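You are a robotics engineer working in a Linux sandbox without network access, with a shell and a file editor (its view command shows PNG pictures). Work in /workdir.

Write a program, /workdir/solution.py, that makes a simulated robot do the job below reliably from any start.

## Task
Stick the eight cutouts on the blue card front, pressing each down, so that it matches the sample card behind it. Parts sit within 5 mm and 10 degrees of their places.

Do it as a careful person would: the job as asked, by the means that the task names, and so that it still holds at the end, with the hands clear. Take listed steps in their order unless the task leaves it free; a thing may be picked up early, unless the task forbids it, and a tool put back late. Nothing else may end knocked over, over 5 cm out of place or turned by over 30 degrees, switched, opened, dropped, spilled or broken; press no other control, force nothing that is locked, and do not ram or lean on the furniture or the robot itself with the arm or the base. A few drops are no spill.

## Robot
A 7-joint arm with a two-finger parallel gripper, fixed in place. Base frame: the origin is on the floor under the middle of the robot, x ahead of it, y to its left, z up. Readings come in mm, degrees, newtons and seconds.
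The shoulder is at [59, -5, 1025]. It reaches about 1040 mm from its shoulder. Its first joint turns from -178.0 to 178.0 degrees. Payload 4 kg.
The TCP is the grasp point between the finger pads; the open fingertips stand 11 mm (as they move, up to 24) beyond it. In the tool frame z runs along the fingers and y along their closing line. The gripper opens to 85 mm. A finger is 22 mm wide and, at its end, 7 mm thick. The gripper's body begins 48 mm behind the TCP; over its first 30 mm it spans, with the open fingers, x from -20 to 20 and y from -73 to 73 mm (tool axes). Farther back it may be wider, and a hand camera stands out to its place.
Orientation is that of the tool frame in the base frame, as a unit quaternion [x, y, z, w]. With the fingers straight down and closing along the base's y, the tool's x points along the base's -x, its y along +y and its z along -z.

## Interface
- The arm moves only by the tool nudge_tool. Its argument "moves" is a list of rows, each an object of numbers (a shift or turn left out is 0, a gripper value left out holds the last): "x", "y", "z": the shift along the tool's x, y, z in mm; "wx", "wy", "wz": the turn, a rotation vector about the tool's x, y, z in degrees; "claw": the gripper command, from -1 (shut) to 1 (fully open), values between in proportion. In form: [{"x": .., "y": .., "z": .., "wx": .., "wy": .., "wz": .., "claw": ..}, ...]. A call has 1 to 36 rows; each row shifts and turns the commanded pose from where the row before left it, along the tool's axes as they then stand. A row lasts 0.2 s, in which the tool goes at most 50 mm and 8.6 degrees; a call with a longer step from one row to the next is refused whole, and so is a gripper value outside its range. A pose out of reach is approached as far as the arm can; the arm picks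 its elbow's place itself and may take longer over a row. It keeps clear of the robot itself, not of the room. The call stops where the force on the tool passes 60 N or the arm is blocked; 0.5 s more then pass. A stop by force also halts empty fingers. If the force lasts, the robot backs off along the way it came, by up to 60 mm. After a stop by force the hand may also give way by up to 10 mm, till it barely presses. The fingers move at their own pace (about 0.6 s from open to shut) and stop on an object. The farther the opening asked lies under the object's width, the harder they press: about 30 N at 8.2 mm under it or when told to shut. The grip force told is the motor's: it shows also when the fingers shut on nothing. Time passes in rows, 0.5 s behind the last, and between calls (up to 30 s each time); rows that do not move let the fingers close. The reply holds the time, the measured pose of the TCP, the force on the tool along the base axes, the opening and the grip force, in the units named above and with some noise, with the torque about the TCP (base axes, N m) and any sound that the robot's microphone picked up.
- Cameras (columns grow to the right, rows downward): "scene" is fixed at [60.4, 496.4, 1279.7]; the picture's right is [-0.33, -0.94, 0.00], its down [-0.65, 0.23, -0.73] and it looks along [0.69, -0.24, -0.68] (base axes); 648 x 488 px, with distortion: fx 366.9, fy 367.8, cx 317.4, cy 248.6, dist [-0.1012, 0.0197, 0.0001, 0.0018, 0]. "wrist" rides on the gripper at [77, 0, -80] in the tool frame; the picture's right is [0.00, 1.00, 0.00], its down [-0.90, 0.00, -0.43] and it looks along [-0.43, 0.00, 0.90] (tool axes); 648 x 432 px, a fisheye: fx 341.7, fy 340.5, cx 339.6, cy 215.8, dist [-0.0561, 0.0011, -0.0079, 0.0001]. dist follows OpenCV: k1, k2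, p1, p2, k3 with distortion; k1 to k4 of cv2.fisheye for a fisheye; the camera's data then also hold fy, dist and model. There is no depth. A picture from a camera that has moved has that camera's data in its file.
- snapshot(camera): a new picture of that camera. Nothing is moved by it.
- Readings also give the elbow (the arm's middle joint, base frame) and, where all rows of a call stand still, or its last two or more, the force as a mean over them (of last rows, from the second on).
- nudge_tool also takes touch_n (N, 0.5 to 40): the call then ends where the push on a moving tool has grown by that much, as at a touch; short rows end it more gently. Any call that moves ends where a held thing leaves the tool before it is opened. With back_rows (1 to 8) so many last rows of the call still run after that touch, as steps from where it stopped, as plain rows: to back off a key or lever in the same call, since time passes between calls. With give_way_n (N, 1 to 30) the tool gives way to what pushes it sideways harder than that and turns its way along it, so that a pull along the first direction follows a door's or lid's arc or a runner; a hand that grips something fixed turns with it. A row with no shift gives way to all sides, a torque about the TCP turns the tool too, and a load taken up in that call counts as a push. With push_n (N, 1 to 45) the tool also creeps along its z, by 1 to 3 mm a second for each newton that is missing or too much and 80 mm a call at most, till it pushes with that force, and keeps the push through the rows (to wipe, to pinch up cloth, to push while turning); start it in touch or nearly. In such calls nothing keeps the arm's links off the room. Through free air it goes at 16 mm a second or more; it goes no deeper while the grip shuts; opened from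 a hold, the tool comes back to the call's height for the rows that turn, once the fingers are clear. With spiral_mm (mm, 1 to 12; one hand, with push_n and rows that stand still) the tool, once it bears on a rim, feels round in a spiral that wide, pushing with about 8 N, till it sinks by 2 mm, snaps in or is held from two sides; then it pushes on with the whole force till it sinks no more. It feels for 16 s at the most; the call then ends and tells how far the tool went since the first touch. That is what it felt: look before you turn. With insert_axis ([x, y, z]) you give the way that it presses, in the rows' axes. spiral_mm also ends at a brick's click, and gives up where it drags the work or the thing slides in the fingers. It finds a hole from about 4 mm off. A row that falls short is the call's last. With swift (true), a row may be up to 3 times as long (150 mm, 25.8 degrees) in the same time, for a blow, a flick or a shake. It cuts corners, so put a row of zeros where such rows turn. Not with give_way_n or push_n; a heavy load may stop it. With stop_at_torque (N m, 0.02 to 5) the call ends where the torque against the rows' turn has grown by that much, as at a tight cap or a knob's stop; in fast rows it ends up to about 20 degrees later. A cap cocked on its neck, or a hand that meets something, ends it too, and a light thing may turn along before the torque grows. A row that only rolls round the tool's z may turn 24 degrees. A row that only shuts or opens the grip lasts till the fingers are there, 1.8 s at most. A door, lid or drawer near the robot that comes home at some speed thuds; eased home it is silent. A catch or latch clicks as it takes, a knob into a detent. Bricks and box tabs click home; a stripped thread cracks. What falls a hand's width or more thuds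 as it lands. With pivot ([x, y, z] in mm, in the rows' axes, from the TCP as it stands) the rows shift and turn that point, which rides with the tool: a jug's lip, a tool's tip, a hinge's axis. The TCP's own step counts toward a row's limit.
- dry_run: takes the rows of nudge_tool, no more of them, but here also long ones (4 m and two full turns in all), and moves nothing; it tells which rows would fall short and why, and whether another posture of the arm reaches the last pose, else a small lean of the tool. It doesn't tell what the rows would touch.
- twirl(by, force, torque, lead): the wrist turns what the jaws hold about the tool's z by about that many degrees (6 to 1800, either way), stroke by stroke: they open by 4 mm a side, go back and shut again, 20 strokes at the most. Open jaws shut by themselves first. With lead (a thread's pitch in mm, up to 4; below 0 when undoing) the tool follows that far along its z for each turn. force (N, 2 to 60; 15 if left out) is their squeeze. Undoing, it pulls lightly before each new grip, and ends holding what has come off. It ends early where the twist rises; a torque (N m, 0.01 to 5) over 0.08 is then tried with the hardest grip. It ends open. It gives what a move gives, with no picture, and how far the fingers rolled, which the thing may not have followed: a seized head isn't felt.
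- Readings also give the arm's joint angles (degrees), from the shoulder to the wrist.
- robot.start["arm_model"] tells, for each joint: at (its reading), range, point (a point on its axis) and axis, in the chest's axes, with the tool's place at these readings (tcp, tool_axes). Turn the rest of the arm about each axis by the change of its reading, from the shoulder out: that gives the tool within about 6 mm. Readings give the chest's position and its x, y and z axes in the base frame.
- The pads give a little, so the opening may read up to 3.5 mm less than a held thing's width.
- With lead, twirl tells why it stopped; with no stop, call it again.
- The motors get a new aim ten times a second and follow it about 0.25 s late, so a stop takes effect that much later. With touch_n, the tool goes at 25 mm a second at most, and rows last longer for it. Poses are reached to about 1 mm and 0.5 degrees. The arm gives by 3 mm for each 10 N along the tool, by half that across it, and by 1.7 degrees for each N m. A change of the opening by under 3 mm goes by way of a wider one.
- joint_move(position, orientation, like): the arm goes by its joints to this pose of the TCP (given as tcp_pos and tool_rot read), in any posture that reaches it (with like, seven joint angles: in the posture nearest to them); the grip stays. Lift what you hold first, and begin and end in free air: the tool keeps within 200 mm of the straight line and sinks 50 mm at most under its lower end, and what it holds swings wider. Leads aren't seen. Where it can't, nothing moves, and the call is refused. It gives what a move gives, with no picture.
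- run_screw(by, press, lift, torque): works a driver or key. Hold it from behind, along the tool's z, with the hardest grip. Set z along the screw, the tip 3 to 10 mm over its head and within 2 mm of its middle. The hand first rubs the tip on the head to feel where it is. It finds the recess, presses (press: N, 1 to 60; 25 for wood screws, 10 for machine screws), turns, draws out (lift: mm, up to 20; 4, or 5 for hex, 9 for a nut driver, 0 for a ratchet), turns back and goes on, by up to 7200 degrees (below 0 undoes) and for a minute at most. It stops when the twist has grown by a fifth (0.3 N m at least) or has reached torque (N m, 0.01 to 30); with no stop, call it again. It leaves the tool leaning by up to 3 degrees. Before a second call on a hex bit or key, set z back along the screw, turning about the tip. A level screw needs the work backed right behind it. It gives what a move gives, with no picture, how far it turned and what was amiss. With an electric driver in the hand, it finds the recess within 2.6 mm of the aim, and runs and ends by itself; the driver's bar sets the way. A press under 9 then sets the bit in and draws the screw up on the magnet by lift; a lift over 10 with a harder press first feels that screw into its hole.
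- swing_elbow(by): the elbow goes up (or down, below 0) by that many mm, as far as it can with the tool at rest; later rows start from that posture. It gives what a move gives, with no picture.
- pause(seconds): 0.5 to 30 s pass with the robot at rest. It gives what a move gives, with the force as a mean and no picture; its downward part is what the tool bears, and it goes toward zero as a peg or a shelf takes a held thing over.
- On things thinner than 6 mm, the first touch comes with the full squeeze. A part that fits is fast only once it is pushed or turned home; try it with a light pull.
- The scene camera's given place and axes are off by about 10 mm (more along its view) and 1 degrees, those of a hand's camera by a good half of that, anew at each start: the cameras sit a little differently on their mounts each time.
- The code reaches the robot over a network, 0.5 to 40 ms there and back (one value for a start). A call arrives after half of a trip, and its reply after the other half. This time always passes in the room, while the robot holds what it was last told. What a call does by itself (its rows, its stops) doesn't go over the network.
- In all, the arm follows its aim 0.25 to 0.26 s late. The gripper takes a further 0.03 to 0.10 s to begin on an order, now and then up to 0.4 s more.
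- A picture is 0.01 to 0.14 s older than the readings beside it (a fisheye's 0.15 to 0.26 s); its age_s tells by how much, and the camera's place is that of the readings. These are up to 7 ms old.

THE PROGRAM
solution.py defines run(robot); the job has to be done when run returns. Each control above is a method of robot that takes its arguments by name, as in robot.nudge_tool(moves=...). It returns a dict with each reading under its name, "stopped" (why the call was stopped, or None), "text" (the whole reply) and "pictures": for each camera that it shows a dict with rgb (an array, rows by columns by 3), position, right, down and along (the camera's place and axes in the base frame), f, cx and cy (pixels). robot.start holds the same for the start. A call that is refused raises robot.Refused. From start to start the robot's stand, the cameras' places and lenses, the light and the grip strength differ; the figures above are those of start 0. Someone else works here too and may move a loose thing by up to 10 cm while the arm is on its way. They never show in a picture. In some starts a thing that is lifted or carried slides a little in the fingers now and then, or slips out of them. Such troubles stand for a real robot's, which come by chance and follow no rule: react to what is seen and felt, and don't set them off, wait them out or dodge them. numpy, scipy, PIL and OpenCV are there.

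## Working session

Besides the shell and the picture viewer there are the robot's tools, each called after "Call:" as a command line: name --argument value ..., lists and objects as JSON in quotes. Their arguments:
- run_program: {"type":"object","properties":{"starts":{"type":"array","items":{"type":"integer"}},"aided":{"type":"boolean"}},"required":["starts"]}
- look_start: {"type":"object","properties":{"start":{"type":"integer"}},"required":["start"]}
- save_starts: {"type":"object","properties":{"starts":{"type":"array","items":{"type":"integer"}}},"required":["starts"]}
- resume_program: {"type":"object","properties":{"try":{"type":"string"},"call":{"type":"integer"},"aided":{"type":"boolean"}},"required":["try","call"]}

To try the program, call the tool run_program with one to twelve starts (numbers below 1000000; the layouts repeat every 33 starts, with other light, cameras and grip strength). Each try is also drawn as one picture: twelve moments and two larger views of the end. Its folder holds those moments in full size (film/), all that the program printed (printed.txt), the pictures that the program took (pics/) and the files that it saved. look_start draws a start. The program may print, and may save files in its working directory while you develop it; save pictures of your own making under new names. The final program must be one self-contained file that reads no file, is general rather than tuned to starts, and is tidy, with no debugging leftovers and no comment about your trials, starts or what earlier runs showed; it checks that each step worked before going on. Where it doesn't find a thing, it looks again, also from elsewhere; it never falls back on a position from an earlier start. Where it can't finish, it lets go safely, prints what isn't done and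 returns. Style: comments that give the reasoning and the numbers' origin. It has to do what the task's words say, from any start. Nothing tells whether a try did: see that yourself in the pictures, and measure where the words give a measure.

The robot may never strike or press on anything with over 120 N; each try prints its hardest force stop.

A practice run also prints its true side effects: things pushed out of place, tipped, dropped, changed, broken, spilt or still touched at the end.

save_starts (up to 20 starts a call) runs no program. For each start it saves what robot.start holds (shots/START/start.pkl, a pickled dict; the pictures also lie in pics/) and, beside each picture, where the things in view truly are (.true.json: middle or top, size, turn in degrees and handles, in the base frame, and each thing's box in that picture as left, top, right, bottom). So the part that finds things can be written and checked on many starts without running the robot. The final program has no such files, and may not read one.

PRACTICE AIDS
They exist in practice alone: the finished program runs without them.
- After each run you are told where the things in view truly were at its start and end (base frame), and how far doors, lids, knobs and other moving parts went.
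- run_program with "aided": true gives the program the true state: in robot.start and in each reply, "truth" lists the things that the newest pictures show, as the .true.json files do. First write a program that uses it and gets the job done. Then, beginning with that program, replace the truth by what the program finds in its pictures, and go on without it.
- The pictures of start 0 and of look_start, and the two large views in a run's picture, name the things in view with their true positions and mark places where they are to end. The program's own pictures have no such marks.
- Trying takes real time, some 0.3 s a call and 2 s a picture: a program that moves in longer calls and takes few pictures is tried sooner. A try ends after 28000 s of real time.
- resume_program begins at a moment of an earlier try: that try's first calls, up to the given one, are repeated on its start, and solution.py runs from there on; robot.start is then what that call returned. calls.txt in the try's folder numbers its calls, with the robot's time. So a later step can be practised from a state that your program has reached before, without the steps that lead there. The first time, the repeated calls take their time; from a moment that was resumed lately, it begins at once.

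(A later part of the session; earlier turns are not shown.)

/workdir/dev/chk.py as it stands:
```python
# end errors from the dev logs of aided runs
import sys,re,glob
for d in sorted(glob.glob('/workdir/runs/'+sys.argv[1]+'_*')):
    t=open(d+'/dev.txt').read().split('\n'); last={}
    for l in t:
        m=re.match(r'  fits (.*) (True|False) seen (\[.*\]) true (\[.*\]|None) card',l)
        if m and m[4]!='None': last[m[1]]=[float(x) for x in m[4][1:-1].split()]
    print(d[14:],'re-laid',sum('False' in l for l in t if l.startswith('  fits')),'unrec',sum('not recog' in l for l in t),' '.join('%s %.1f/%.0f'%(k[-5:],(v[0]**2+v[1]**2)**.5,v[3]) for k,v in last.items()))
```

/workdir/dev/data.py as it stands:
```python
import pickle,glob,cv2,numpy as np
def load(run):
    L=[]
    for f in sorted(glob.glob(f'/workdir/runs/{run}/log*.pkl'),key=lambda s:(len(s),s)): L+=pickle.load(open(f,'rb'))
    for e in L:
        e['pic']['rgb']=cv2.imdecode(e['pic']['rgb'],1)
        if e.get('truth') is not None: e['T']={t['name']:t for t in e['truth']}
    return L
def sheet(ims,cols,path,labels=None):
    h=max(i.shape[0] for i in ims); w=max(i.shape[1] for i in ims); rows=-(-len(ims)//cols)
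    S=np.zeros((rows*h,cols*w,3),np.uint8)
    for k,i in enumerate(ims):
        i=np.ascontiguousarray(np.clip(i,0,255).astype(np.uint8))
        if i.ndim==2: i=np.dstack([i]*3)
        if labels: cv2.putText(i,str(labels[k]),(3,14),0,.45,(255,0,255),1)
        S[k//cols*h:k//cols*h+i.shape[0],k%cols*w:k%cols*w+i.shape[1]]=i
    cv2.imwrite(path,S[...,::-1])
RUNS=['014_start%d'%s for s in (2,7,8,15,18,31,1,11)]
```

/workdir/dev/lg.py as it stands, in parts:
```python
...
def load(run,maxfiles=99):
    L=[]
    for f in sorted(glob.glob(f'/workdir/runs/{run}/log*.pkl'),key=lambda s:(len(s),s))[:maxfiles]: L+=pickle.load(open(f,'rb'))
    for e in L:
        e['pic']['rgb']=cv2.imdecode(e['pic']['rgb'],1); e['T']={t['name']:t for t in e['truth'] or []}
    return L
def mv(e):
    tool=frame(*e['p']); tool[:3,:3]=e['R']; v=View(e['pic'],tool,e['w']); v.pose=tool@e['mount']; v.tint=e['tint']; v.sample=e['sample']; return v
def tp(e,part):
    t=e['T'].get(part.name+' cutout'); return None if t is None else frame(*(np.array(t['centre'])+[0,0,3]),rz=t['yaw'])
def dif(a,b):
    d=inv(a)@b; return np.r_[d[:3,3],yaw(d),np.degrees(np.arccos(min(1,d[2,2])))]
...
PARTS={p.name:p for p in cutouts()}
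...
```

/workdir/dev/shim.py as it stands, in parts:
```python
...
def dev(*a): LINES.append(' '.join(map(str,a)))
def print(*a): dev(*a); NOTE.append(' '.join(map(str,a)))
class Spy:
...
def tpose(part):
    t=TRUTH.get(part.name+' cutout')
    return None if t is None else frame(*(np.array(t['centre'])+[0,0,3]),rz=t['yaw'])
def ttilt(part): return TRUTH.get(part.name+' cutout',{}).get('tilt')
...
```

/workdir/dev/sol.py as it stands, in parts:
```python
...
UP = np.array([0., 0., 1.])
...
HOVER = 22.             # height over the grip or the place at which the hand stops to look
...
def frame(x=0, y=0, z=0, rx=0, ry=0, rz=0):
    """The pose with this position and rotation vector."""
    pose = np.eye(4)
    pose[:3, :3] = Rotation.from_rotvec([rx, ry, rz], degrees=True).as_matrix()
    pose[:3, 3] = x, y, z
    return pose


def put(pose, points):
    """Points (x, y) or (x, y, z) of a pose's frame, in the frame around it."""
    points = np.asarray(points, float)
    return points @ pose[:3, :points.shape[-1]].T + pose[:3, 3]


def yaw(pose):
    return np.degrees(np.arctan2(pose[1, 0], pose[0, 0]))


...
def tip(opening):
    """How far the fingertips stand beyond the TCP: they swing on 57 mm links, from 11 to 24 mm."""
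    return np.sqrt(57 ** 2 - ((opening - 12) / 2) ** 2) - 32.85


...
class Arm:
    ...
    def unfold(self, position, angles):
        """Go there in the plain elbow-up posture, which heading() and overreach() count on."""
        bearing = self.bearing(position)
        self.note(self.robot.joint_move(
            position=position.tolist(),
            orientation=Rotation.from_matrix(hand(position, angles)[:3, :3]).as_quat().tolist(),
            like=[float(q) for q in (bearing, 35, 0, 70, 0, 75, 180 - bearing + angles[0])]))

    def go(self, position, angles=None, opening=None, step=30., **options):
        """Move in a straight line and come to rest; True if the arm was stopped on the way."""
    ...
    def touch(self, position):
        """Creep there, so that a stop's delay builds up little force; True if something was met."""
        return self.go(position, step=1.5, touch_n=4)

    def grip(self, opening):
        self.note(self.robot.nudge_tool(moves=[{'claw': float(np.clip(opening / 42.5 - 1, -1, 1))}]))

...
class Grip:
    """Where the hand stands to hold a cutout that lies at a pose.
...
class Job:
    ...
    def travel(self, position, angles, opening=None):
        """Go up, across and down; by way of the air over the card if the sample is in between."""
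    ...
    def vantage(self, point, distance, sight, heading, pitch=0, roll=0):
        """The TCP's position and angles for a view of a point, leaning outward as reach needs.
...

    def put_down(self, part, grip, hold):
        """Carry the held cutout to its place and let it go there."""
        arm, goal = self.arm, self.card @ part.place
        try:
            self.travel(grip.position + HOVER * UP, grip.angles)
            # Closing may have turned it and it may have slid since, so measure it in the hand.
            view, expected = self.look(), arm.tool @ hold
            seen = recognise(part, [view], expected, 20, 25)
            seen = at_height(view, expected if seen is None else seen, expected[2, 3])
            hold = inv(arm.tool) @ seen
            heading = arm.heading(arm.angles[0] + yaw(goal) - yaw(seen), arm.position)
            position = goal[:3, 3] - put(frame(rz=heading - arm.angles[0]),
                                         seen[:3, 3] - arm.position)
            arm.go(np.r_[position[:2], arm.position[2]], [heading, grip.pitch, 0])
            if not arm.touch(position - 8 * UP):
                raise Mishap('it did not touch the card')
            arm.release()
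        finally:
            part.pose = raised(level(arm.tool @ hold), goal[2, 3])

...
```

Call:
run_program --starts '[40,41,42,43,44,45,46,47,48,49]' --aided true

```text
start 40: the program ran to its end; ended at 543 s after 288 calls; force stops 0; side effects: none; picture: runs/020_start40/film.png
truly, at the start (base frame, mm): sand bank cutout middle [361.0, 410.0, 759.0], turned -45.0 degrees; wave cutout middle [665.0, 106.0, 759.0], turned -45.0 degrees; turtle body cutout middle [703.0, 181.0, 759.0], turned -45.0 degrees; seaweed cutout middle [767.0, 116.0, 759.0], turned -45.0 degrees; fish cutout middle [445.0, 432.0, 759.0], turned -45.0 degrees; turtle shell cutout middle [382.0, 495.0, 759.0], turned -45.0 degrees; greeting cutout middle [463.0, 513.0, 759.0], turned -45.0 degrees; seashell cutout middle [774.0, 215.0, 759.0], turned -45.0 degrees
truly, at the end (base frame, mm): sand bank cutout middle [515.0, 260.0, 754.0], turned -45.0 degrees; wave cutout middle [577.0, 323.0, 754.0], turned -45.0 degrees; turtle body cutout middle [547.0, 295.0, 754.0], turned -33.0 degrees; seaweed cutout middle [500.0, 339.0, 754.0], turned -46.0 degrees; fish cutout middle [592.0, 252.0, 754.0], turned -45.0 degrees; turtle shell cutout middle [543.0, 298.0, 760.0], turned -33.0 degrees; greeting cutout middle [489.0, 281.0, 760.0], turned -45.0 degrees; seashell cutout middle [551.0, 221.0, 760.0], turned -42.0 degrees; blue card front middle [546.0, 290.0, 750.0], turned -45.0 degrees; card project board middle [580.0, 326.0, 748.0], turned -45.0 degrees; sample card middle [654.0, 399.0, 807.0], turned -45.0 degrees
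All eight cutouts are pressed down in their places.
cpu 66 pictures 60 fmax 14

start 41: the program ran to its end; ended at 477 s after 250 calls; force stops 0; side effects: none; picture: runs/020_start41/film.png
truly, at the start (base frame, mm): sand bank cutout middle [361.0, 339.0, 759.0], turned -45.0 degrees; wave cutout middle [665.0, 35.0, 759.0], turned -45.0 degrees; turtle body cutout middle [703.0, 110.0, 759.0], turned -45.0 degrees; seaweed cutout middle [767.0, 46.0, 759.0], turned -45.0 degrees; fish cutout middle [445.0, 361.0, 759.0], turned -45.0 degrees; turtle shell cutout middle [382.0, 424.0, 759.0], turned -45.0 degrees; greeting cutout middle [463.0, 442.0, 759.0], turned -45.0 degrees; seashell cutout middle [774.0, 145.0, 759.0], turned -45.0 degrees; blue card front middle [544.0, 219.0, 750.0], turned -45.0 degrees; card project board middle [580.0, 255.0, 748.0], turned -45.0 degrees; sample card middle [654.0, 328.0, 807.0], turned -45.0 degrees
truly, at the end (base frame, mm): sand bank cutout middle [515.0, 190.0, 754.0], turned -45.0 degrees; wave cutout middle [577.0, 253.0, 754.0], turned -45.0 degrees; turtle body cutout middle [544.0, 225.0, 754.0], turned -33.0 degrees; seaweed cutout middle [498.0, 267.0, 754.0], turned -45.0 degrees; fish cutout middle [590.0, 182.0, 754.0], turned -45.0 degrees; turtle shell cutout middle [542.0, 228.0, 760.0], turned -33.0 degrees; greeting cutout middle [487.0, 210.0, 760.0], turned -45.0 degrees; seashell cutout middle [549.0, 149.0, 760.0], turned -46.0 degrees; blue card front middle [545.0, 220.0, 750.0], turned -45.0 degrees; card project board middle [580.0, 255.0, 748.0], turned -45.0 degrees; sample card middle [654.0, 329.0, 807.0], turned -45.0 degrees
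All eight cutouts are pressed down in their places.
cpu 59 pictures 53 fmax 14

start 42: the program ran to its end; ended at 494 s after 261 calls; force stops 0; side effects: none; picture: runs/020_start42/film.png
truly, at the start (base frame, mm): sand bank cutout middle [361.0, 481.0, 759.0], turned -45.0 degrees; wave cutout middle [665.0, 177.0, 759.0], turned -45.0 degrees; turtle body cutout middle [703.0, 251.0, 759.0], turned -45.0 degrees; seaweed cutout middle [767.0, 187.0, 759.0], turned -45.0 degrees; fish cutout middle [445.0, 502.0, 759.0], turned -45.0 degrees; turtle shell cutout middle [382.0, 566.0, 759.0], turned -45.0 degrees; greeting cutout middle [463.0, 583.0, 759.0], turned -45.0 degrees; seashell cutout middle [774.0, 286.0, 759.0], turned -45.0 degrees; blue card front middle [544.0, 361.0, 750.0], turned -45.0 degrees; card project board middle [580.0, 396.0, 748.0], turned -45.0 degrees
truly, at the end (base frame, mm): sand bank cutout middle [514.0, 331.0, 754.0], turned -45.0 degrees; wave cutout middle [578.0, 393.0, 754.0], turned -45.0 degrees; turtle body cutout middle [544.0, 367.0, 754.0], turned -33.0 degrees; seaweed cutout middle [498.0, 410.0, 754.0], turned -46.0 degrees; fish cutout middle [589.0, 323.0, 754.0], turned -45.0 degrees; turtle shell cutout middle [540.0, 368.0, 760.0], turned -32.0 degrees; greeting cutout middle [489.0, 352.0, 760.0], turned -45.0 degrees; seashell cutout middle [549.0, 292.0, 760.0], turned -44.0 degrees; blue card front middle [545.0, 361.0, 750.0], turned -45.0 degrees; card project board middle [580.0, 396.0, 748.0], turned -45.0 degrees; sample card middle [654.0, 470.0, 807.0], turned -45.0 degrees
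Trying the wave again: it slipped out of the fingers.; All eight cutouts are pressed down in their places.
cpu 63 pictures 55 fmax 14

start 43: the program ran to its end; ended at 546 s after 279 calls; force stops 0; side effects: none; picture: runs/020_start43/film.png
truly, at the start (base frame, mm): sand bank cutout middle [325.0, 445.0, 759.0], turned -45.0 degrees; wave cutout middle [629.0, 141.0, 759.0], turned -45.0 degrees; turtle body cutout middle [668.0, 216.0, 759.0], turned -45.0 degrees; seaweed cutout middle [731.0, 152.0, 759.0], turned -45.0 degrees; fish cutout middle [410.0, 467.0, 759.0], turned -45.0 degrees; turtle shell cutout middle [346.0, 530.0, 759.0], turned -45.0 degrees; greeting cutout middle [428.0, 548.0, 759.0], turned -45.0 degrees; seashell cutout middle [739.0, 251.0, 759.0], turned -45.0 degrees; blue card front middle [509.0, 325.0, 750.0], turned -45.0 degrees; card project board middle [544.0, 361.0, 748.0], turned -45.0 degrees
truly, at the end (base frame, mm): sand bank cutout middle [479.0, 295.0, 754.0], turned -45.0 degrees; wave cutout middle [543.0, 358.0, 754.0], turned -45.0 degrees; turtle body cutout middle [510.0, 332.0, 754.0], turned -33.0 degrees; seaweed cutout middle [462.0, 376.0, 754.0], turned -45.0 degrees; fish cutout middle [554.0, 286.0, 754.0], turned -46.0 degrees; turtle shell cutout middle [504.0, 334.0, 760.0], turned -34.0 degrees; greeting cutout middle [453.0, 318.0, 760.0], turned -45.0 degrees; seashell cutout middle [514.0, 256.0, 760.0], turned -45.0 degrees; blue card front middle [510.0, 326.0, 750.0], turned -45.0 degrees; card project board middle [545.0, 361.0, 748.0], turned -45.0 degrees; sample card middle [619.0, 435.0, 807.0], turned -45.0 degrees
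All eight cutouts are pressed down in their places.
cpu 70 pictures 59 fmax 14

start 44: the program ran to its end; ended at 559 s after 298 calls; force stops 0; side effects: none; picture: runs/020_start44/film.png
truly, at the start (base frame, mm): sand bank cutout middle [290.0, 481.0, 759.0], turned -45.0 degrees; wave cutout middle [594.0, 177.0, 759.0], turned -45.0 degrees; turtle body cutout middle [632.0, 251.0, 759.0], turned -45.0 degrees; seaweed cutout middle [696.0, 187.0, 759.0], turned -45.0 degrees; fish cutout middle [374.0, 502.0, 759.0], turned -45.0 degrees; turtle shell cutout middle [311.0, 566.0, 759.0], turned -45.0 degrees; greeting cutout middle [392.0, 583.0, 759.0], turned -45.0 degrees; seashell cutout middle [703.0, 286.0, 759.0], turned -45.0 degrees; blue card front middle [474.0, 361.0, 750.0], turned -45.0 degrees; card project board middle [509.0, 396.0, 748.0], turned -45.0 degrees; sample card middle [583.0, 470.0, 807.0], turned -45.0 degrees
truly, at the end (base frame, mm): sand bank cutout middle [443.0, 329.0, 754.0], turned -46.0 degrees; wave cutout middle [507.0, 392.0, 754.0], turned -45.0 degrees; turtle body cutout middle [473.0, 367.0, 754.0], turned -33.0 degrees; seaweed cutout middle [428.0, 410.0, 754.0], turned -45.0 degrees; fish cutout middle [520.0, 321.0, 754.0], turned -46.0 degrees; turtle shell cutout middle [468.0, 369.0, 760.0], turned -33.0 degrees; greeting cutout middle [418.0, 353.0, 760.0], turned -45.0 degrees; seashell cutout middle [478.0, 291.0, 760.0], turned -44.0 degrees; blue card front middle [475.0, 361.0, 750.0], turned -45.0 degrees; card project board middle [510.0, 396.0, 748.0], turned -45.0 degrees; sample card middle [583.0, 470.0, 807.0], turned -45.0 degrees
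All eight cutouts are pressed down in their places.
cpu 64 pictures 60 fmax 15

start 45: the program ran to its end; ended at 493 s after 251 calls; force stops 0; side effects: none; picture: runs/020_start45/film.png
truly, at the start (base frame, mm): sand bank cutout middle [290.0, 410.0, 759.0], turned -45.0 degrees; wave cutout middle [594.0, 106.0, 759.0], turned -45.0 degrees; turtle body cutout middle [632.0, 181.0, 759.0], turned -45.0 degrees; seaweed cutout middle [696.0, 116.0, 759.0], turned -45.0 degrees; fish cutout middle [374.0, 432.0, 759.0], turned -45.0 degrees; turtle shell cutout middle [311.0, 495.0, 759.0], turned -45.0 degrees; greeting cutout middle [392.0, 513.0, 759.0], turned -45.0 degrees; blue card front middle [474.0, 290.0, 750.0], turned -45.0 degrees
truly, at the end (base frame, mm): sand bank cutout middle [444.0, 261.0, 754.0], turned -46.0 degrees; wave cutout middle [507.0, 325.0, 754.0], turned -45.0 degrees; turtle body cutout middle [475.0, 296.0, 754.0], turned -33.0 degrees; seaweed cutout middle [425.0, 341.0, 754.0], turned -45.0 degrees; fish cutout middle [519.0, 253.0, 754.0], turned -45.0 degrees; turtle shell cutout middle [470.0, 297.0, 760.0], turned -33.0 degrees; greeting cutout middle [417.0, 283.0, 760.0], turned -45.0 degrees; seashell cutout middle [478.0, 223.0, 760.0], turned -44.0 degrees; blue card front middle [474.0, 290.0, 750.0], turned -45.0 degrees; card project board middle [509.0, 325.0, 748.0], turned -45.0 degrees; sample card middle [583.0, 399.0, 807.0], turned -45.0 degrees
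All eight cutouts are pressed down in their places.
cpu 60 pictures 53 fmax 14

start 46: the program ran to its end; ended at 520 s after 265 calls; force stops 0; side effects: none; picture: runs/020_start46/film.png
truly, at the start (base frame, mm): sand bank cutout middle [431.0, 339.0, 759.0], turned -45.0 degrees; wave cutout middle [735.0, 35.0, 759.0], turned -45.0 degrees; turtle body cutout middle [774.0, 110.0, 759.0], turned -45.0 degrees; seaweed cutout middle [838.0, 46.0, 759.0], turned -45.0 degrees; fish cutout middle [516.0, 361.0, 759.0], turned -45.0 degrees; turtle shell cutout middle [453.0, 424.0, 759.0], turned -45.0 degrees; greeting cutout middle [534.0, 442.0, 759.0], turned -45.0 degrees; seashell cutout middle [845.0, 145.0, 759.0], turned -45.0 degrees
truly, at the end (base frame, mm): sand bank cutout middle [585.0, 189.0, 754.0], turned -45.0 degrees; wave cutout middle [649.0, 253.0, 754.0], turned -45.0 degrees; turtle body cutout middle [616.0, 225.0, 754.0], turned -33.0 degrees; seaweed cutout middle [569.0, 266.0, 754.0], turned -45.0 degrees; fish cutout middle [662.0, 180.0, 754.0], turned -45.0 degrees; turtle shell cutout middle [611.0, 227.0, 760.0], turned -33.0 degrees; greeting cutout middle [561.0, 211.0, 760.0], turned -45.0 degrees; seashell cutout middle [621.0, 150.0, 760.0], turned -47.0 degrees; blue card front middle [616.0, 219.0, 750.0], turned -45.0 degrees; card project board middle [651.0, 255.0, 748.0], turned -45.0 degrees; sample card middle [725.0, 329.0, 807.0], turned -45.0 degrees
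All eight cutouts are pressed down in their places.
cpu 67 pictures 56 fmax 14

start 47: the program ran to its end; ended at 573 s after 299 calls; force stops 0; side effects: none; picture: runs/020_start47/film.png
truly, at the start (base frame, mm): sand bank cutout middle [396.0, 445.0, 759.0], turned -45.0 degrees; wave cutout middle [700.0, 141.0, 759.0], turned -45.0 degrees; turtle body cutout middle [739.0, 216.0, 759.0], turned -45.0 degrees; seaweed cutout middle [802.0, 152.0, 759.0], turned -45.0 degrees; fish cutout middle [480.0, 467.0, 759.0], turned -45.0 degrees; turtle shell cutout middle [417.0, 530.0, 759.0], turned -45.0 degrees; greeting cutout middle [499.0, 548.0, 759.0], turned -45.0 degrees; seashell cutout middle [809.0, 251.0, 759.0], turned -45.0 degrees; blue card front middle [580.0, 325.0, 750.0], turned -45.0 degrees; card project board middle [615.0, 361.0, 748.0], turned -45.0 degrees; sample card middle [689.0, 434.0, 807.0], turned -45.0 degrees
truly, at the end (base frame, mm): sand bank cutout middle [550.0, 295.0, 754.0], turned -45.0 degrees; wave cutout middle [613.0, 359.0, 754.0], turned -45.0 degrees; turtle body cutout middle [580.0, 332.0, 754.0], turned -33.0 degrees; seaweed cutout middle [531.0, 375.0, 754.0], turned -47.0 degrees; fish cutout middle [623.0, 287.0, 754.0], turned -46.0 degrees; turtle shell cutout middle [575.0, 334.0, 760.0], turned -34.0 degrees; greeting cutout middle [525.0, 316.0, 760.0], turned -45.0 degrees; seashell cutout middle [585.0, 255.0, 760.0], turned -45.0 degrees; blue card front middle [581.0, 326.0, 750.0], turned -45.0 degrees; card project board middle [615.0, 361.0, 748.0], turned -45.0 degrees; sample card middle [689.0, 435.0, 807.0], turned -45.0 degrees
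All eight cutouts are pressed down in their places.
cpu 69 pictures 62 fmax 14

start 48: the program ran to its end; ended at 547 s after 283 calls; force stops 0; side effects: none; picture: runs/020_start48/film.png
truly, at the start (base frame, mm): sand bank cutout middle [396.0, 375.0, 759.0], turned -45.0 degrees; wave cutout middle [700.0, 71.0, 759.0], turned -45.0 degrees; turtle body cutout middle [739.0, 145.0, 759.0], turned -45.0 degrees; seaweed cutout middle [802.0, 81.0, 759.0], turned -45.0 degrees; fish cutout middle [480.0, 396.0, 759.0], turned -45.0 degrees; turtle shell cutout middle [417.0, 460.0, 759.0], turned -45.0 degrees; greeting cutout middle [499.0, 477.0, 759.0], turned -45.0 degrees; seashell cutout middle [809.0, 180.0, 759.0], turned -45.0 degrees; blue card front middle [580.0, 255.0, 750.0], turned -45.0 degrees; card project board middle [615.0, 290.0, 748.0], turned -45.0 degrees; sample card middle [689.0, 364.0, 807.0], turned -45.0 degrees
truly, at the end (base frame, mm): sand bank cutout middle [549.0, 225.0, 754.0], turned -45.0 degrees; wave cutout middle [614.0, 287.0, 754.0], turned -45.0 degrees; turtle body cutout middle [580.0, 261.0, 754.0], turned -33.0 degrees; seaweed cutout middle [533.0, 305.0, 754.0], turned -45.0 degrees; fish cutout middle [625.0, 217.0, 754.0], turned -45.0 degrees; turtle shell cutout middle [574.0, 263.0, 760.0], turned -34.0 degrees; greeting cutout middle [526.0, 246.0, 760.0], turned -45.0 degrees; seashell cutout middle [584.0, 188.0, 760.0], turned -45.0 degrees; blue card front middle [581.0, 255.0, 750.0], turned -45.0 degrees; card project board middle [616.0, 290.0, 748.0], turned -45.0 degrees; sample card middle [689.0, 364.0, 807.0], turned -45.0 degrees
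All eight cutouts are pressed down in their places.
cpu 65 pictures 57 fmax 14

start 49: the program ran to its end; ended at 660 s after 342 calls; force stops 0; side effects: none; picture: runs/020_start49/film.png
truly, at the start (base frame, mm): sand bank cutout middle [361.0, 410.0, 759.0], turned -45.0 degrees; wave cutout middle [665.0, 106.0, 759.0], turned -45.0 degrees; turtle body cutout middle [703.0, 181.0, 759.0], turned -45.0 degrees; seaweed cutout middle [767.0, 116.0, 759.0], turned -45.0 degrees; fish cutout middle [445.0, 432.0, 759.0], turned -45.0 degrees; turtle shell cutout middle [382.0, 495.0, 759.0], turned -45.0 degrees; greeting cutout middle [463.0, 513.0, 759.0], turned -45.0 degrees; seashell cutout middle [774.0, 215.0, 759.0], turned -45.0 degrees; blue card front middle [544.0, 290.0, 750.0], turned -45.0 degrees; card project board middle [580.0, 325.0, 748.0], turned -45.0 degrees; sample card middle [654.0, 399.0, 807.0], turned -45.0 degrees
truly, at the end (base frame, mm): sand bank cutout middle [516.0, 258.0, 754.0], turned -45.0 degrees; wave cutout middle [579.0, 323.0, 754.0], turned -45.0 degrees; turtle body cutout middle [545.0, 295.0, 754.0], turned -33.0 degrees; seaweed cutout middle [499.0, 339.0, 754.0], turned -45.0 degrees; fish cutout middle [591.0, 252.0, 754.0], turned -45.0 degrees; turtle shell cutout middle [541.0, 297.0, 760.0], turned -34.0 degrees; greeting cutout middle [490.0, 282.0, 760.0], turned -45.0 degrees; seashell cutout middle [550.0, 222.0, 760.0], turned -46.0 degrees; blue card front middle [546.0, 290.0, 750.0], turned -45.0 degrees; card project board middle [580.0, 325.0, 748.0], turned -45.0 degrees; sample card middle [654.0, 399.0, 807.0], turned -45.0 degrees
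   STOP 40 stopped in row 10: the held thing left the tool; the commanded pose is; Trying the sand bank again: it slipped out of the fingers.; Trying the seaweed again: the fingers did not close on it.;    STOP 254 stopped in row 9: the held thing left the tool; the commanded pose is ; Trying the greeting again: it slipped out of the fingers.; All eight cutouts are pressed down in their places.
cpu 84 pictures 74 fmax 14
```

```bash
cd /workdir/dev; python chk.py 020; cd ../runs; grep -h -B4 "fits.*False" 020*/dev.txt | grep -E "hand|False" | cut -c1-150 | head -60
```

```text
020_start40 re-laid 1 unrec 0  bank 1.1/0 wave 1.6/0  body 1.6/0 aweed 2.0/-1 fish 2.0/0 shell 1.7/-0 eting 0.7/-180 shell 0.5/1
020_start41 re-laid 0 unrec 0  bank 1.8/0 wave 1.2/0  body 1.4/0 aweed 1.1/0 fish 2.1/0 shell 1.9/0 eting 1.8/-180 shell 1.7/-1
020_start42 re-laid 1 unrec 1  bank 1.0/-0 wave 0.5/-0  body 1.6/-0 aweed 0.8/-1 fish 1.7/0 shell 0.9/1 eting 0.8/-180 shell 1.2/-1
020_start43 re-laid 2 unrec 0  bank 0.4/0 wave 0.9/-0  body 1.1/-0 aweed 1.4/0 fish 1.5/-1 shell 2.2/-1 eting 0.6/180 shell 1.8/-3
020_start44 re-laid 1 unrec 0  bank 1.4/-1 wave 1.9/0  body 1.7/0 aweed 0.9/1 fish 0.9/-1 shell 2.5/0 eting 0.1/0 shell 2.0/-2
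020_start45 re-laid 0 unrec 1  bank 1.9/-1 wave 1.9/-0  body 1.8/-0 aweed 2.4/0 fish 1.7/0 shell 0.7/-0 eting 1.0/-180 shell 1.3/4
020_start46 re-laid 1 unrec 0  bank 1.1/-0 wave 1.4/-0  body 1.5/-0 aweed 1.7/0 fish 1.1/0 shell 1.2/-0 eting 1.9/180 shell 0.3/-5
020_start47 re-laid 3 unrec 0  bank 0.7/0 wave 1.1/0  body 2.1/0 aweed 2.3/-2 fish 2.6/-1 shell 2.2/-1 eting 1.4/-180 shell 1.7/-2
020_start48 re-laid 0 unrec 0  bank 1.2/0 wave 1.0/0  body 1.6/-0 aweed 1.8/0 fish 1.6/0 shell 2.5/-1 eting 2.2/-180 shell 2.2/2
020_start49 re-laid 4 unrec 4  bank 2.4/0 wave 0.9/0  body 0.2/0 aweed 1.3/-0 fish 1.0/0 shell 0.6/-1 eting 1.3/-180 shell 0.2/2
  hand: seen [ 1.4  1.4 -0.  -2.3] true [-0.3  1.6  2.7 -0.5] 7
  fits turtle shell False seen [-2.7  0.3  0.   1.8] true [-2.6 -0.   0.1  1.8] card [545.4 290.5] -45.1
  fits wave False seen [10.4 -3.4  0.  -0.4] true [10.3 -3.7  0.   0.1] card [545.  360.7] -45.1
  hand: seen [ 0.9  0.9  0.  -0.2] true [  0.1   0.5   1.7 179.6] 0
  fits greeting False seen [-2.3 -0.7  0.  -0. ] true [  -2.5   -0.4    0.  -179.9] card [509.6 325.8] -45.1
  hand: seen [ 0.8 -2.7 -0.  -1.4] true [ 0.4 -1.2  1.8 -3.6] 6
  fits seashell False seen [-2.7  2.7  0.   0.3] true [-3.   2.1  0.  -2.5] card [510.2 326.1] -45.1
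  hand: seen [ 0.9  0.9 -0.  -1.5] true [-0.2  0.6  1.1 -0.9] 5
  fits turtle shell False seen [-1.4  1.7  0.   1.5] true [-0.3  1.4 -0.1  1. ] card [473.7 362. ] -45.1
  hand: seen [ 1.7 -1.6 -0.   0.5] true [ 1.7 -0.8  3.5 -4.7] 7
  fits seashell False seen [-1.1  2.   0.  -2. ] true [-1.7  1.9  0.2 -5.1] card [616.4 219.5] -45.1
  hand: seen [ 0.2 -0.   0.  -0.1] true [-0.3 -0.1  0.3  0.1] 1
  fits turtle body False seen [ 1.2 -2.4  0.  -0. ] true [ 2.1 -3.3 -0.4  0.1] card [579.6 326.5] -45.1
  hand: seen [-1.4 -0.3  0.  -0. ] true [-1.3  0.  -0.4  0.2] 0
  fits turtle body False seen [-2.   1.6  0.   0.1] true [-2.5  2.1 -0.4  0.2] card [580.4 325.5] -45.2
  hand: seen [ 0.3 -0.7 -0.  -0. ] true [ 0.6 -0.4  1.  -1.1] 4
  fits seashell False seen [-2.1 -3.1  0.   0.7] true [-1.8 -3.2 -0.4 -1.3] card [581.2 326.1] -45.2
  fits sand bank False seen [-67.5   1.9   0.   -1.4] true [-66.9   3.    0.9  -2. ] card [544.3 289.3] -45.0
  hand: seen [  0.8  -1.1  -1.4 -10.2] true [  4.4  -1.   -0.2 -13.9] 63
  fits seaweed False seen [5.9 2.7 0.  7.4] true [ 5.8  2.2 -0.1  7.9] card [545.2 290.1] -45.0
  hand: seen [-0.4  0.8 -0.   0.4] true [   0.5   -0.6    1.1 -179.8] 2
  fits greeting False seen [-0.3 -2.4  0.  -0.4] true [  -0.4   -3.1   -0.1 -179.7] card [545.1 290.3] -45.1
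  hand: seen [ 1.2 -1.  -0.   0.4] true [ 1.8 -0.5  1.3  4.4] 7
  fits seashell False seen [2.  1.2 0.  2.2] true [ 1.8  1.1 -0.1  4.1] card [545.3 290.2] -45.0
```

```bash
cd /workdir/runs; grep -n -A22 "measure seaweed" 020_start49/dev.txt | cut -c1-170 | head -40; grep -h -A2 "measure seaweed" 020*/dev.txt | grep -v "^--" | paste - - - | cut -c20-220; grep -h "hand" 020*/dev.txt | head -0; cat 020_start49/printed.txt | tail -3
```

```text
39:283s call 147 log 33 measure seaweed err [-0.3  0.3  0.  -0. ] tilt 0 true 0 at [280.1  34.4  11.    0.1]
40-  grip [  0.   -9.5 -93. ] [-138.    0.    0.] gap 6 width 14.4
41-Trying the seaweed again: the fingers did not close on it.
42:301s call 156 log 35 measure seaweed err [-2.  -0.2 -2.7 -2.7] tilt 60 true 61 at [269.2  40.    6.2   6.3]
43-  grip [-8.  0.  0.] [-38.7   0.    0. ] gap 6 width 49.3
44-  held 48.5
45-  hand: seen [  0.8  -1.1  -1.4 -10.2] true [  4.4  -1.   -0.2 -13.9] 63
46-  fits seaweed False seen [5.9 2.7 0.  7.4] true [ 5.8  2.2 -0.1  7.9] card [545.2 290.1] -45.0
47:329s call 173 log 38 measure seaweed err [ 0.2  0.4  0.  -0.4] tilt 0 true 0 at [-62.2   3.1   5.9   7.6]
48-  grip [  0.   -9.5 -93. ] [-130.4    0.     0. ] gap 6 width 14.4
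49-  held 14.9
50-  hand: seen [-0.2  0.   0.   0.7] true [-0.4 -0.   0.3  1. ] 0
51-  fits seaweed True seen [0.8 1.  0.  0.1] true [-0.1  1.2 -0.1  0.1] card [545.9 289.4] -45.2
52-  push 12.2 [-4.2, -2.0, 12.2] 780.7
53-  fits seaweed True seen [1.2 1.2 0.  0.1] true [ 1.2  1.5 -0.1 -0.1] card [544.9 290.3] -45.0
54-372s call 199 log 43 measure fish err [0.6 0.2 0.  0.1] tilt 1 true 0 at [-170.3   29.7   10.9    0.1]
55-  grip [0. 0. 0.] [-44.9   0.    0. ] gap 6 width 19.7
56-  held 19.6
57-  hand: seen [ 0.6  0.6 -0.   0.8] true [0.1 0.8 1.2 0.9] 8
58-  fits fish True seen [-0.5  1.5  0.   0.1] true [-0.   1.1 -0.1  0.1] card [545.2 290.4] -45.1
59-  push 13.1 [-4.8, -2.3, 13.1] 780.6
60-  fits fish True seen [-0.5  1.5  0.  -0. ] true [-0.   1.2 -0.1 -0.1] card [545.1 290.3] -44.9
61-414s call 224 log 48 measure turtle shell err [ 0.2  0.3 -0.1  0.6] tilt 2 true 0 at [-259.8   30.1   10.8    0.5]
62-  grip [0. 0. 0.] [-44.4   0.    0. ] gap 6 width 36.5
63-  held 35.9
64-  hand: seen [ 0.5 -0.6  0.   0.8] true [-0.3 -1.1  0.6 -0.5] 3
65-  fits turtle shell True seen [ 0.6 -0.3  0.  -1.3] true [ 0.6 -0.1 -0.1 -1.3] card [544.8 290.2] -45.1
66-  push 12.7 [-3.6, -2.9, 12.7] 786.5
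67-  fits turtle shell True seen [ 1.1 -0.4  0.  -1.3] true [ 1.1 -0.2 -0.1 -1.3] card [544.5 290.5] -45.0
68-459s call 248 log 53 measure greeting err [  0.7   0.2  -0.  179.8] tilt 0 true 0 at [-214.3   99.8   10.9  179.8]
69-  grip [0. 0. 0.] [-225.2    0.     0. ] gap 6 width 18.0
8 measure seaweed err [-0.2  0.2 -0.6 -0.2] tilt 0 true 0 at [279.7  34.8  10.5   0. ]	  grip [  0.   -9.5 -93. ] [-138.2    0.     0. ] gap 6 width 14.4	  held 15.4
8 measure seaweed err [ 0.3 -0.4 -0.2 -0.2] tilt 1 true 0 at [280.1  34.6  10.9  -0.1]	  grip [  0.   -9.5 -93. ] [-138.2    0.     0. ] gap 6 width 14.4	  held 14.8
0 measure seaweed err [-0.4  0.5  0.6 -0.2] tilt 0 true 0 at [279.8  34.1  11.6  -0.2]	  grip [  0.   -9.5 -93. ] [-138.2    3.     0. ] gap 6 width 14.4	  held 15.0
8 measure seaweed err [ 0.2 -0.3 -0.2 -0.3] tilt 0 true 0 at [280.1  34.3  10.8  -0.2]	  grip [  0.   -9.5 -93. ] [-138.3    0.     0. ] gap 6 width 14.4	  held 14.9
2 measure seaweed err [-0.2  0.6  0.2 -0.2] tilt 0 true 0 at [279.9  34.9  11.2  -0.1]	  grip [  0.   -9.5 -93. ] [-138.2    0.     0. ] gap 6 width 14.5	  held 15.1
8 measure seaweed err [ 1.5  0.1 -2.9 -0.3] tilt 0 true 0 at [282.2  34.2   8.   -0.3]	  grip [-8.  0.  0.] [-45.3   0.    0. ] gap 6 width 49.0	  held 48.8
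8 measure seaweed err [ 0.1 -0.3 -0.3 -0.1] tilt 1 true 0 at [279.3  34.8  10.9   0. ]	  grip [  0.   -9.5 -93. ] [-138.1   15.     0. ] gap 6 width 14.5	  held 14.5
4 measure seaweed err [-0.2 -0.   1.5 -0.3] tilt 1 true 0 at [279.4  34.6  12.1  -0.3]	  grip [  0.   -9.5 -93. ] [-138.3    9.     0. ] gap 6 width 14.5	  held 12.4
2 measure seaweed err [ 0.  -0.1  0.5  0.1] tilt 1 true 0 at [280.5  33.6  11.5  -0. ]	  grip [  0.   -9.5 -93. ] [-137.9    6.     0. ] gap 6 width 14.5	  held 15.0
3 measure seaweed err [-0.3  0.3  0.  -0. ] tilt 0 true 0 at [280.1  34.4  11.    0.1]	  grip [  0.   -9.5 -93. ] [-138.    0.    0.] gap 6 width 14.4	Trying the seaweed again: the fingers did not clos
5 measure seaweed err [-2.  -0.2 -2.7 -2.7] tilt 60 true 61 at [269.2  40.    6.2   6.3]	  grip [-8.  0.  0.] [-38.7   0.    0. ] gap 6 width 49.3	  held 48.5
8 measure seaweed err [ 0.2  0.4  0.  -0.4] tilt 0 true 0 at [-62.2   3.1   5.9   7.6]	  grip [  0.   -9.5 -93. ] [-130.4    0.     0. ] gap 6 width 14.4	  held 14.9
   STOP 40 stopped in row 10: the held thing left the tool; the commanded pose is; Trying the sand bank again: it slipped out of the fingers.; Trying the seaweed again: the fingers did not close on it.;    STOP 254 stopped in row 9: the held thing left the tool; the commanded pose is ; Trying the greeting again: it slipped out of the fingers.; All eight cutouts are pressed down in their places.
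cpu 84 pictures 74 fmax 14
```

```bash
cd /workdir/dev; cat > chk2.py <<'E'
# first-placement errors, per part, in the part's goal frame
import sys,re,glob,numpy as np
from collections import defaultdict
np.set_printoptions(precision=2,suppress=True,linewidth=200)
D=defaultdict(list);H=defaultdict(list)
f=lambda s:[float(x) for x in s.strip('[] ').split()]
for d in sorted(glob.glob('/workdir/runs/'+sys.argv[1]+'_*')):
    t=open(d+'/dev.txt').read().split('\n'); seen=set(); hand=None
    for l in t:
        m=re.match(r'  hand: seen (\[.*\]) true (\[.*\]) (\d+)',l)
        if m: hand=f(m[1])+f(m[2])+[float(m[3])]
        m=re.match(r'  fits (.*) (True|False) seen (\[.*\]) true (\[.*\]) card',l)
        if m and m[1] not in seen:
            seen.add(m[1]); s,tr=f(m[3]),f(m[4])
            if np.hypot(s[0],s[1])<6 and hand: D[m[1]].append(s[:2]+s[3:]+tr[:2]+[(tr[3]+90)%180-90]); H[m[1]].append(hand)
for k,v in D.items():
    v=np.array(v); h=np.array(H[k]); h[:,7]=(h[:,7]+90)%180-90
    print('%-12s'%k,'seen/true mean',v.mean(0),'sd',v.std(0),'| hand seen',h[:,[0,1,3]].mean(0),'true',h[:,4:].mean(0))
E
python chk2.py 020
```

```text
sand bank    seen/true mean [-0.49  0.7  -0.18 -0.36  0.66 -0.19] sd [0.31 0.64 0.22 0.64 0.74 0.41] | hand seen [ 0.37  0.67 -0.4 ] true [ 0.31  0.54  0.97 -0.53  3.33]
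wave         seen/true mean [-0.46  0.43  0.09 -0.5   0.43  0.12] sd [0.77 0.47 0.28 0.81 0.52 0.34] | hand seen [0.54 0.73 0.23] true [ 0.02  0.61 -0.1   0.13  1.56]
turtle body  seen/true mean [-0.04  0.69  0.12 -0.01  0.45  0.15] sd [1.   1.17 0.23 1.29 1.34 0.26] | hand seen [ 0.34 -1.   -0.27] true [ 0.1  -0.05  1.17 -0.01  1.5 ]
seaweed      seen/true mean [-0.14  0.58 -0.27 -0.19  0.4  -0.11] sd [1.18 0.88 0.57 1.53 0.9  0.45] | hand seen [ 1.26  0.19 -0.59] true [ 0.63  0.39  0.46 -0.76  2.67]
fish         seen/true mean [-0.39  0.21 -0.07 -0.44  0.12 -0.01] sd [0.85 0.96 0.29 0.82 0.97 0.38] | hand seen [0.25 0.68 0.51] true [-0.15  0.73  0.72  0.74  5.5 ]
turtle shell seen/true mean [-0.91  0.32  0.03 -0.86  0.18 -0.25] sd [1.05 0.91 1.05 1.2  0.94 0.99] | hand seen [ 0.5   0.27 -0.34] true [-0.15  0.21  1.02 -0.5   3.5 ]
greeting     seen/true mean [-0.6  -0.21 -0.06 -0.75 -0.18  0.19] sd [1.   1.05 0.22 1.05 1.29 0.09] | hand seen [ 0.23  0.61 -0.14] true [ 0.09  0.34  0.87 -0.02  1.8 ]
seashell     seen/true mean [-0.68 -0.04  0.47 -0.72 -0.23 -0.19] sd [1.33 1.72 1.25 1.49 1.61 2.67] | hand seen [ 0.63 -0.34 -0.6 ] true [ 0.81 -0.26  0.73 -1.05  4.2 ]
```

```bash
cd /workdir/dev; cat > e7.py <<'E'
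from lg import *
import os
T={'sand bank':(0,-44,0),'wave':(0,46,0),'turtle body':(-3.5,2.6,12),'seaweed':(-68,.4,0),'fish':(59.4,3.7,0),'turtle shell':(-8.2,1.8,12),'greeting':(-34.2,-46.2,0),'seashell':(52,-45.5,0)}
from collections import defaultdict
D=defaultdict(list)
for run in sorted(os.listdir('/workdir/runs')):
    if not run.startswith(sys.argv[1]): continue
    L=load(run); e=L[-1]; c=e['T']['blue card front']; card=frame(*c['centre'],rz=c['yaw'])
    out=[]
    for n,t in T.items():
        p=tp(e,PARTS[n])
        if p is None: out.append(n[-5:]+' ?'); continue
        d=dif(card@frame(t[0],t[1],rz=t[2]),p); out.append('%s %.1f/%.0f'%(n[-5:],np.hypot(*d[:2]),d[3]))
    print(run,' '.join(out))
    for e in L:
        if 'put_down' in e['tag']:
            n=e['tag'].split(' ',1)[1]; p=tp(e,PARTS[n])
            if p is None: continue
            tool=mv(e).tool; q=put(inv(tool),p[:3,3]-[0,0,3])
            D[n].append((round(tip(e['w'])-q[2],1),e['T'][n+' cutout'].get('tilt'),round(np.degrees(np.arccos(-tool[2,2])))))
for n,v in D.items(): print(n,[(float(a),b) for a,b,c in sorted(v) if c<4])
E
python e7.py 020
```

```text
020_start40  bank 1.1/0 wave 1.6/0  body 1.8/0 aweed 1.9/-1 fish 2.0/0 shell 1.8/0 eting 0.5/0 shell 0.4/3
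020_start41  bank 1.6/0 wave 0.7/0  body 0.8/0 aweed 1.6/0 fish 1.4/0 shell 1.8/0 eting 1.9/0 shell 2.1/-1
020_start42  bank 1.1/0 wave 0.7/0  body 1.7/0 aweed 1.0/-1 fish 1.5/0 shell 0.5/1 eting 1.0/0 shell 0.6/1
020_start43  bank 0.2/0 wave 0.7/0  body 1.8/0 aweed 1.6/0 fish 0.9/-1 shell 1.7/-1 eting 0.5/0 shell 1.2/0
020_start44  bank 1.3/-1 wave 1.6/0  body 2.2/0 aweed 1.0/0 fish 0.7/-1 shell 2.6/0 eting 0.5/0 shell 1.9/1
020_start45  bank 2.4/-1 wave 2.5/0  body 2.4/0 aweed 2.9/0 fish 2.4/0 shell 0.5/0 eting 1.5/0 shell 2.0/1
020_start46  bank 1.1/0 wave 1.5/0  body 1.8/0 aweed 1.6/0 fish 1.4/0 shell 1.0/0 eting 1.9/0 shell 0.4/-2
020_start47  bank 0.2/0 wave 0.7/0  body 1.7/0 aweed 2.3/-2 fish 2.6/-1 shell 1.7/-1 eting 1.7/0 shell 2.1/0
020_start48  bank 1.4/0 wave 0.7/0  body 1.7/0 aweed 1.6/0 fish 1.5/0 shell 2.6/-1 eting 1.9/0 shell 2.5/0
020_start49  bank 1.4/0 wave 0.7/0  body 0.8/0 aweed 1.0/0 fish 1.4/0 shell 0.5/-1 eting 1.0/0 shell 1.1/-1
sand bank [(1.0, 4), (1.4, 3), (1.6, 2), (1.8, 0), (3.1, 2), (3.2, 2), (3.5, 0), (4.9, 7), (5.0, 4), (5.2, 6)]
wave [(1.0, 3), (2.2, 0), (2.3, 0), (2.4, 0), (2.4, 0), (2.5, 1), (2.8, 1), (2.8, 1), (2.9, 5), (3.3, 0), (3.4, 1), (4.2, 2)]
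turtle body [(1.4, 1), (1.7, 1), (2.0, 0), (2.3, 1), (2.4, 0), (3.1, 1), (3.1, 1), (3.4, 2), (3.7, 1), (4.7, 2), (5.1, 4), (5.4, 1)]
seaweed [(0.7, 2), (2.5, 1), (2.7, 0), (2.9, 0), (3.8, 1), (4.8, 6), (4.9, 1), (8.9, 63)]
fish [(2.2, 4), (2.3, 2), (2.3, 6), (2.4, 0), (2.7, 8), (2.8, 9), (3.5, 3), (3.8, 9), (4.0, 5), (4.2, 5), (4.6, 4)]
turtle shell [(2.5, 0), (3.0, 0), (3.2, 2), (3.2, 4), (3.4, 3), (3.6, 3), (3.9, 2), (3.9, 4), (4.1, 5), (4.4, 2), (5.1, 3), (6.0, 7)]
greeting [(1.9, 0), (2.2, 5), (2.8, 1), (3.0, 0), (3.2, 0), (3.3, 2), (3.4, 0), (3.5, 2), (3.7, 3), (3.8, 2), (4.4, 3), (5.0, 0)]
seashell [(0.2, 0), (0.7, 2), (2.5, 0), (2.5, 6), (3.2, 0), (3.4, 0), (5.2, 2)]
```

```bash
cd /workdir/dev; cat > harness2.py <<'E'


# ================================================================ GRIP HARNESS (aided)
def run(robot):
    spy=Spy(robot); job=Job(spy); arm=job.arm; rng=spy.rng
    spy.snapshot(camera='scene'); c=TRUTH['blue card front']; job.card=frame(*c['centre'][:2],751,rz=c['yaw'])
    position,angles=job.vantage(job.card[:3,3],370,16,yaw(job.card)); arm.unfold(position,angles); arm.go(position,angles,85)
    P={p.name:p for p in job.parts}; R={}
    for name,way in (('seaweed',(0,-9.5,-93)),('fish',(0,0,0)),('seashell',(0,0,-90))):
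        part=P[name]; spy.snapshot(camera='scene'); home=tpose(part)
        for trial in range(30):
            var=trial%5; depth=(0,0,-1.6,-1.6,0)[var]; squeeze=(9,4,9,4,5)[var]
            pose=tpose(part)
            if ttilt(part)>3 or abs(pose[2,3]-762)>1.5: builtins.print('lost',name,trial,(trial-1)%5); break
            g=Grip(arm,part,pose@frame(*rng.normal(0,.4,3),rz=rng.normal(0,1)),way,0); g.position[2]+=depth
            try:
                job.travel(g.position+HOVER*UP,g.angles,g.width+12); met=arm.touch(g.position)
                if var==4: arm.grip(g.width+4); arm.grip(g.width-1)
                arm.grip(g.width-squeeze); w=arm.opening; f=spy.last['finger_force']
                arm.go(arm.position+6*UP,step=3); spy.snapshot(camera='wrist'); t=tpose(part)
                R.setdefault((name,var),[]).append((ttilt(part),round(w-g.width,1),round(f),round(t[2,3]-pose[2,3]-6),int(met)))
                d=(home-t)[:3,3]*[1,1,0]; arm.go(arm.position+d,arm.angles+[yaw(home)-yaw(t),0,0]); arm.touch(arm.position-7*UP); arm.grip(arm.opening+8)
                spy.snapshot(camera='wrist')
            except Mishap as m: builtins.print(m)
    for k,v in R.items(): builtins.print(k,'tilt',[x[0] for x in v],'dw',[float(x[1]) for x in v],'F',v[0][2],'dz',[x[3] for x in v],'met',sum(x[4] for x in v))
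E
(cat sol.py; sed "s/@DROP@/0/" shim.py; cat harness2.py) > ../solution.py; python -m py_compile ../solution.py
```

```text
(no output)
```

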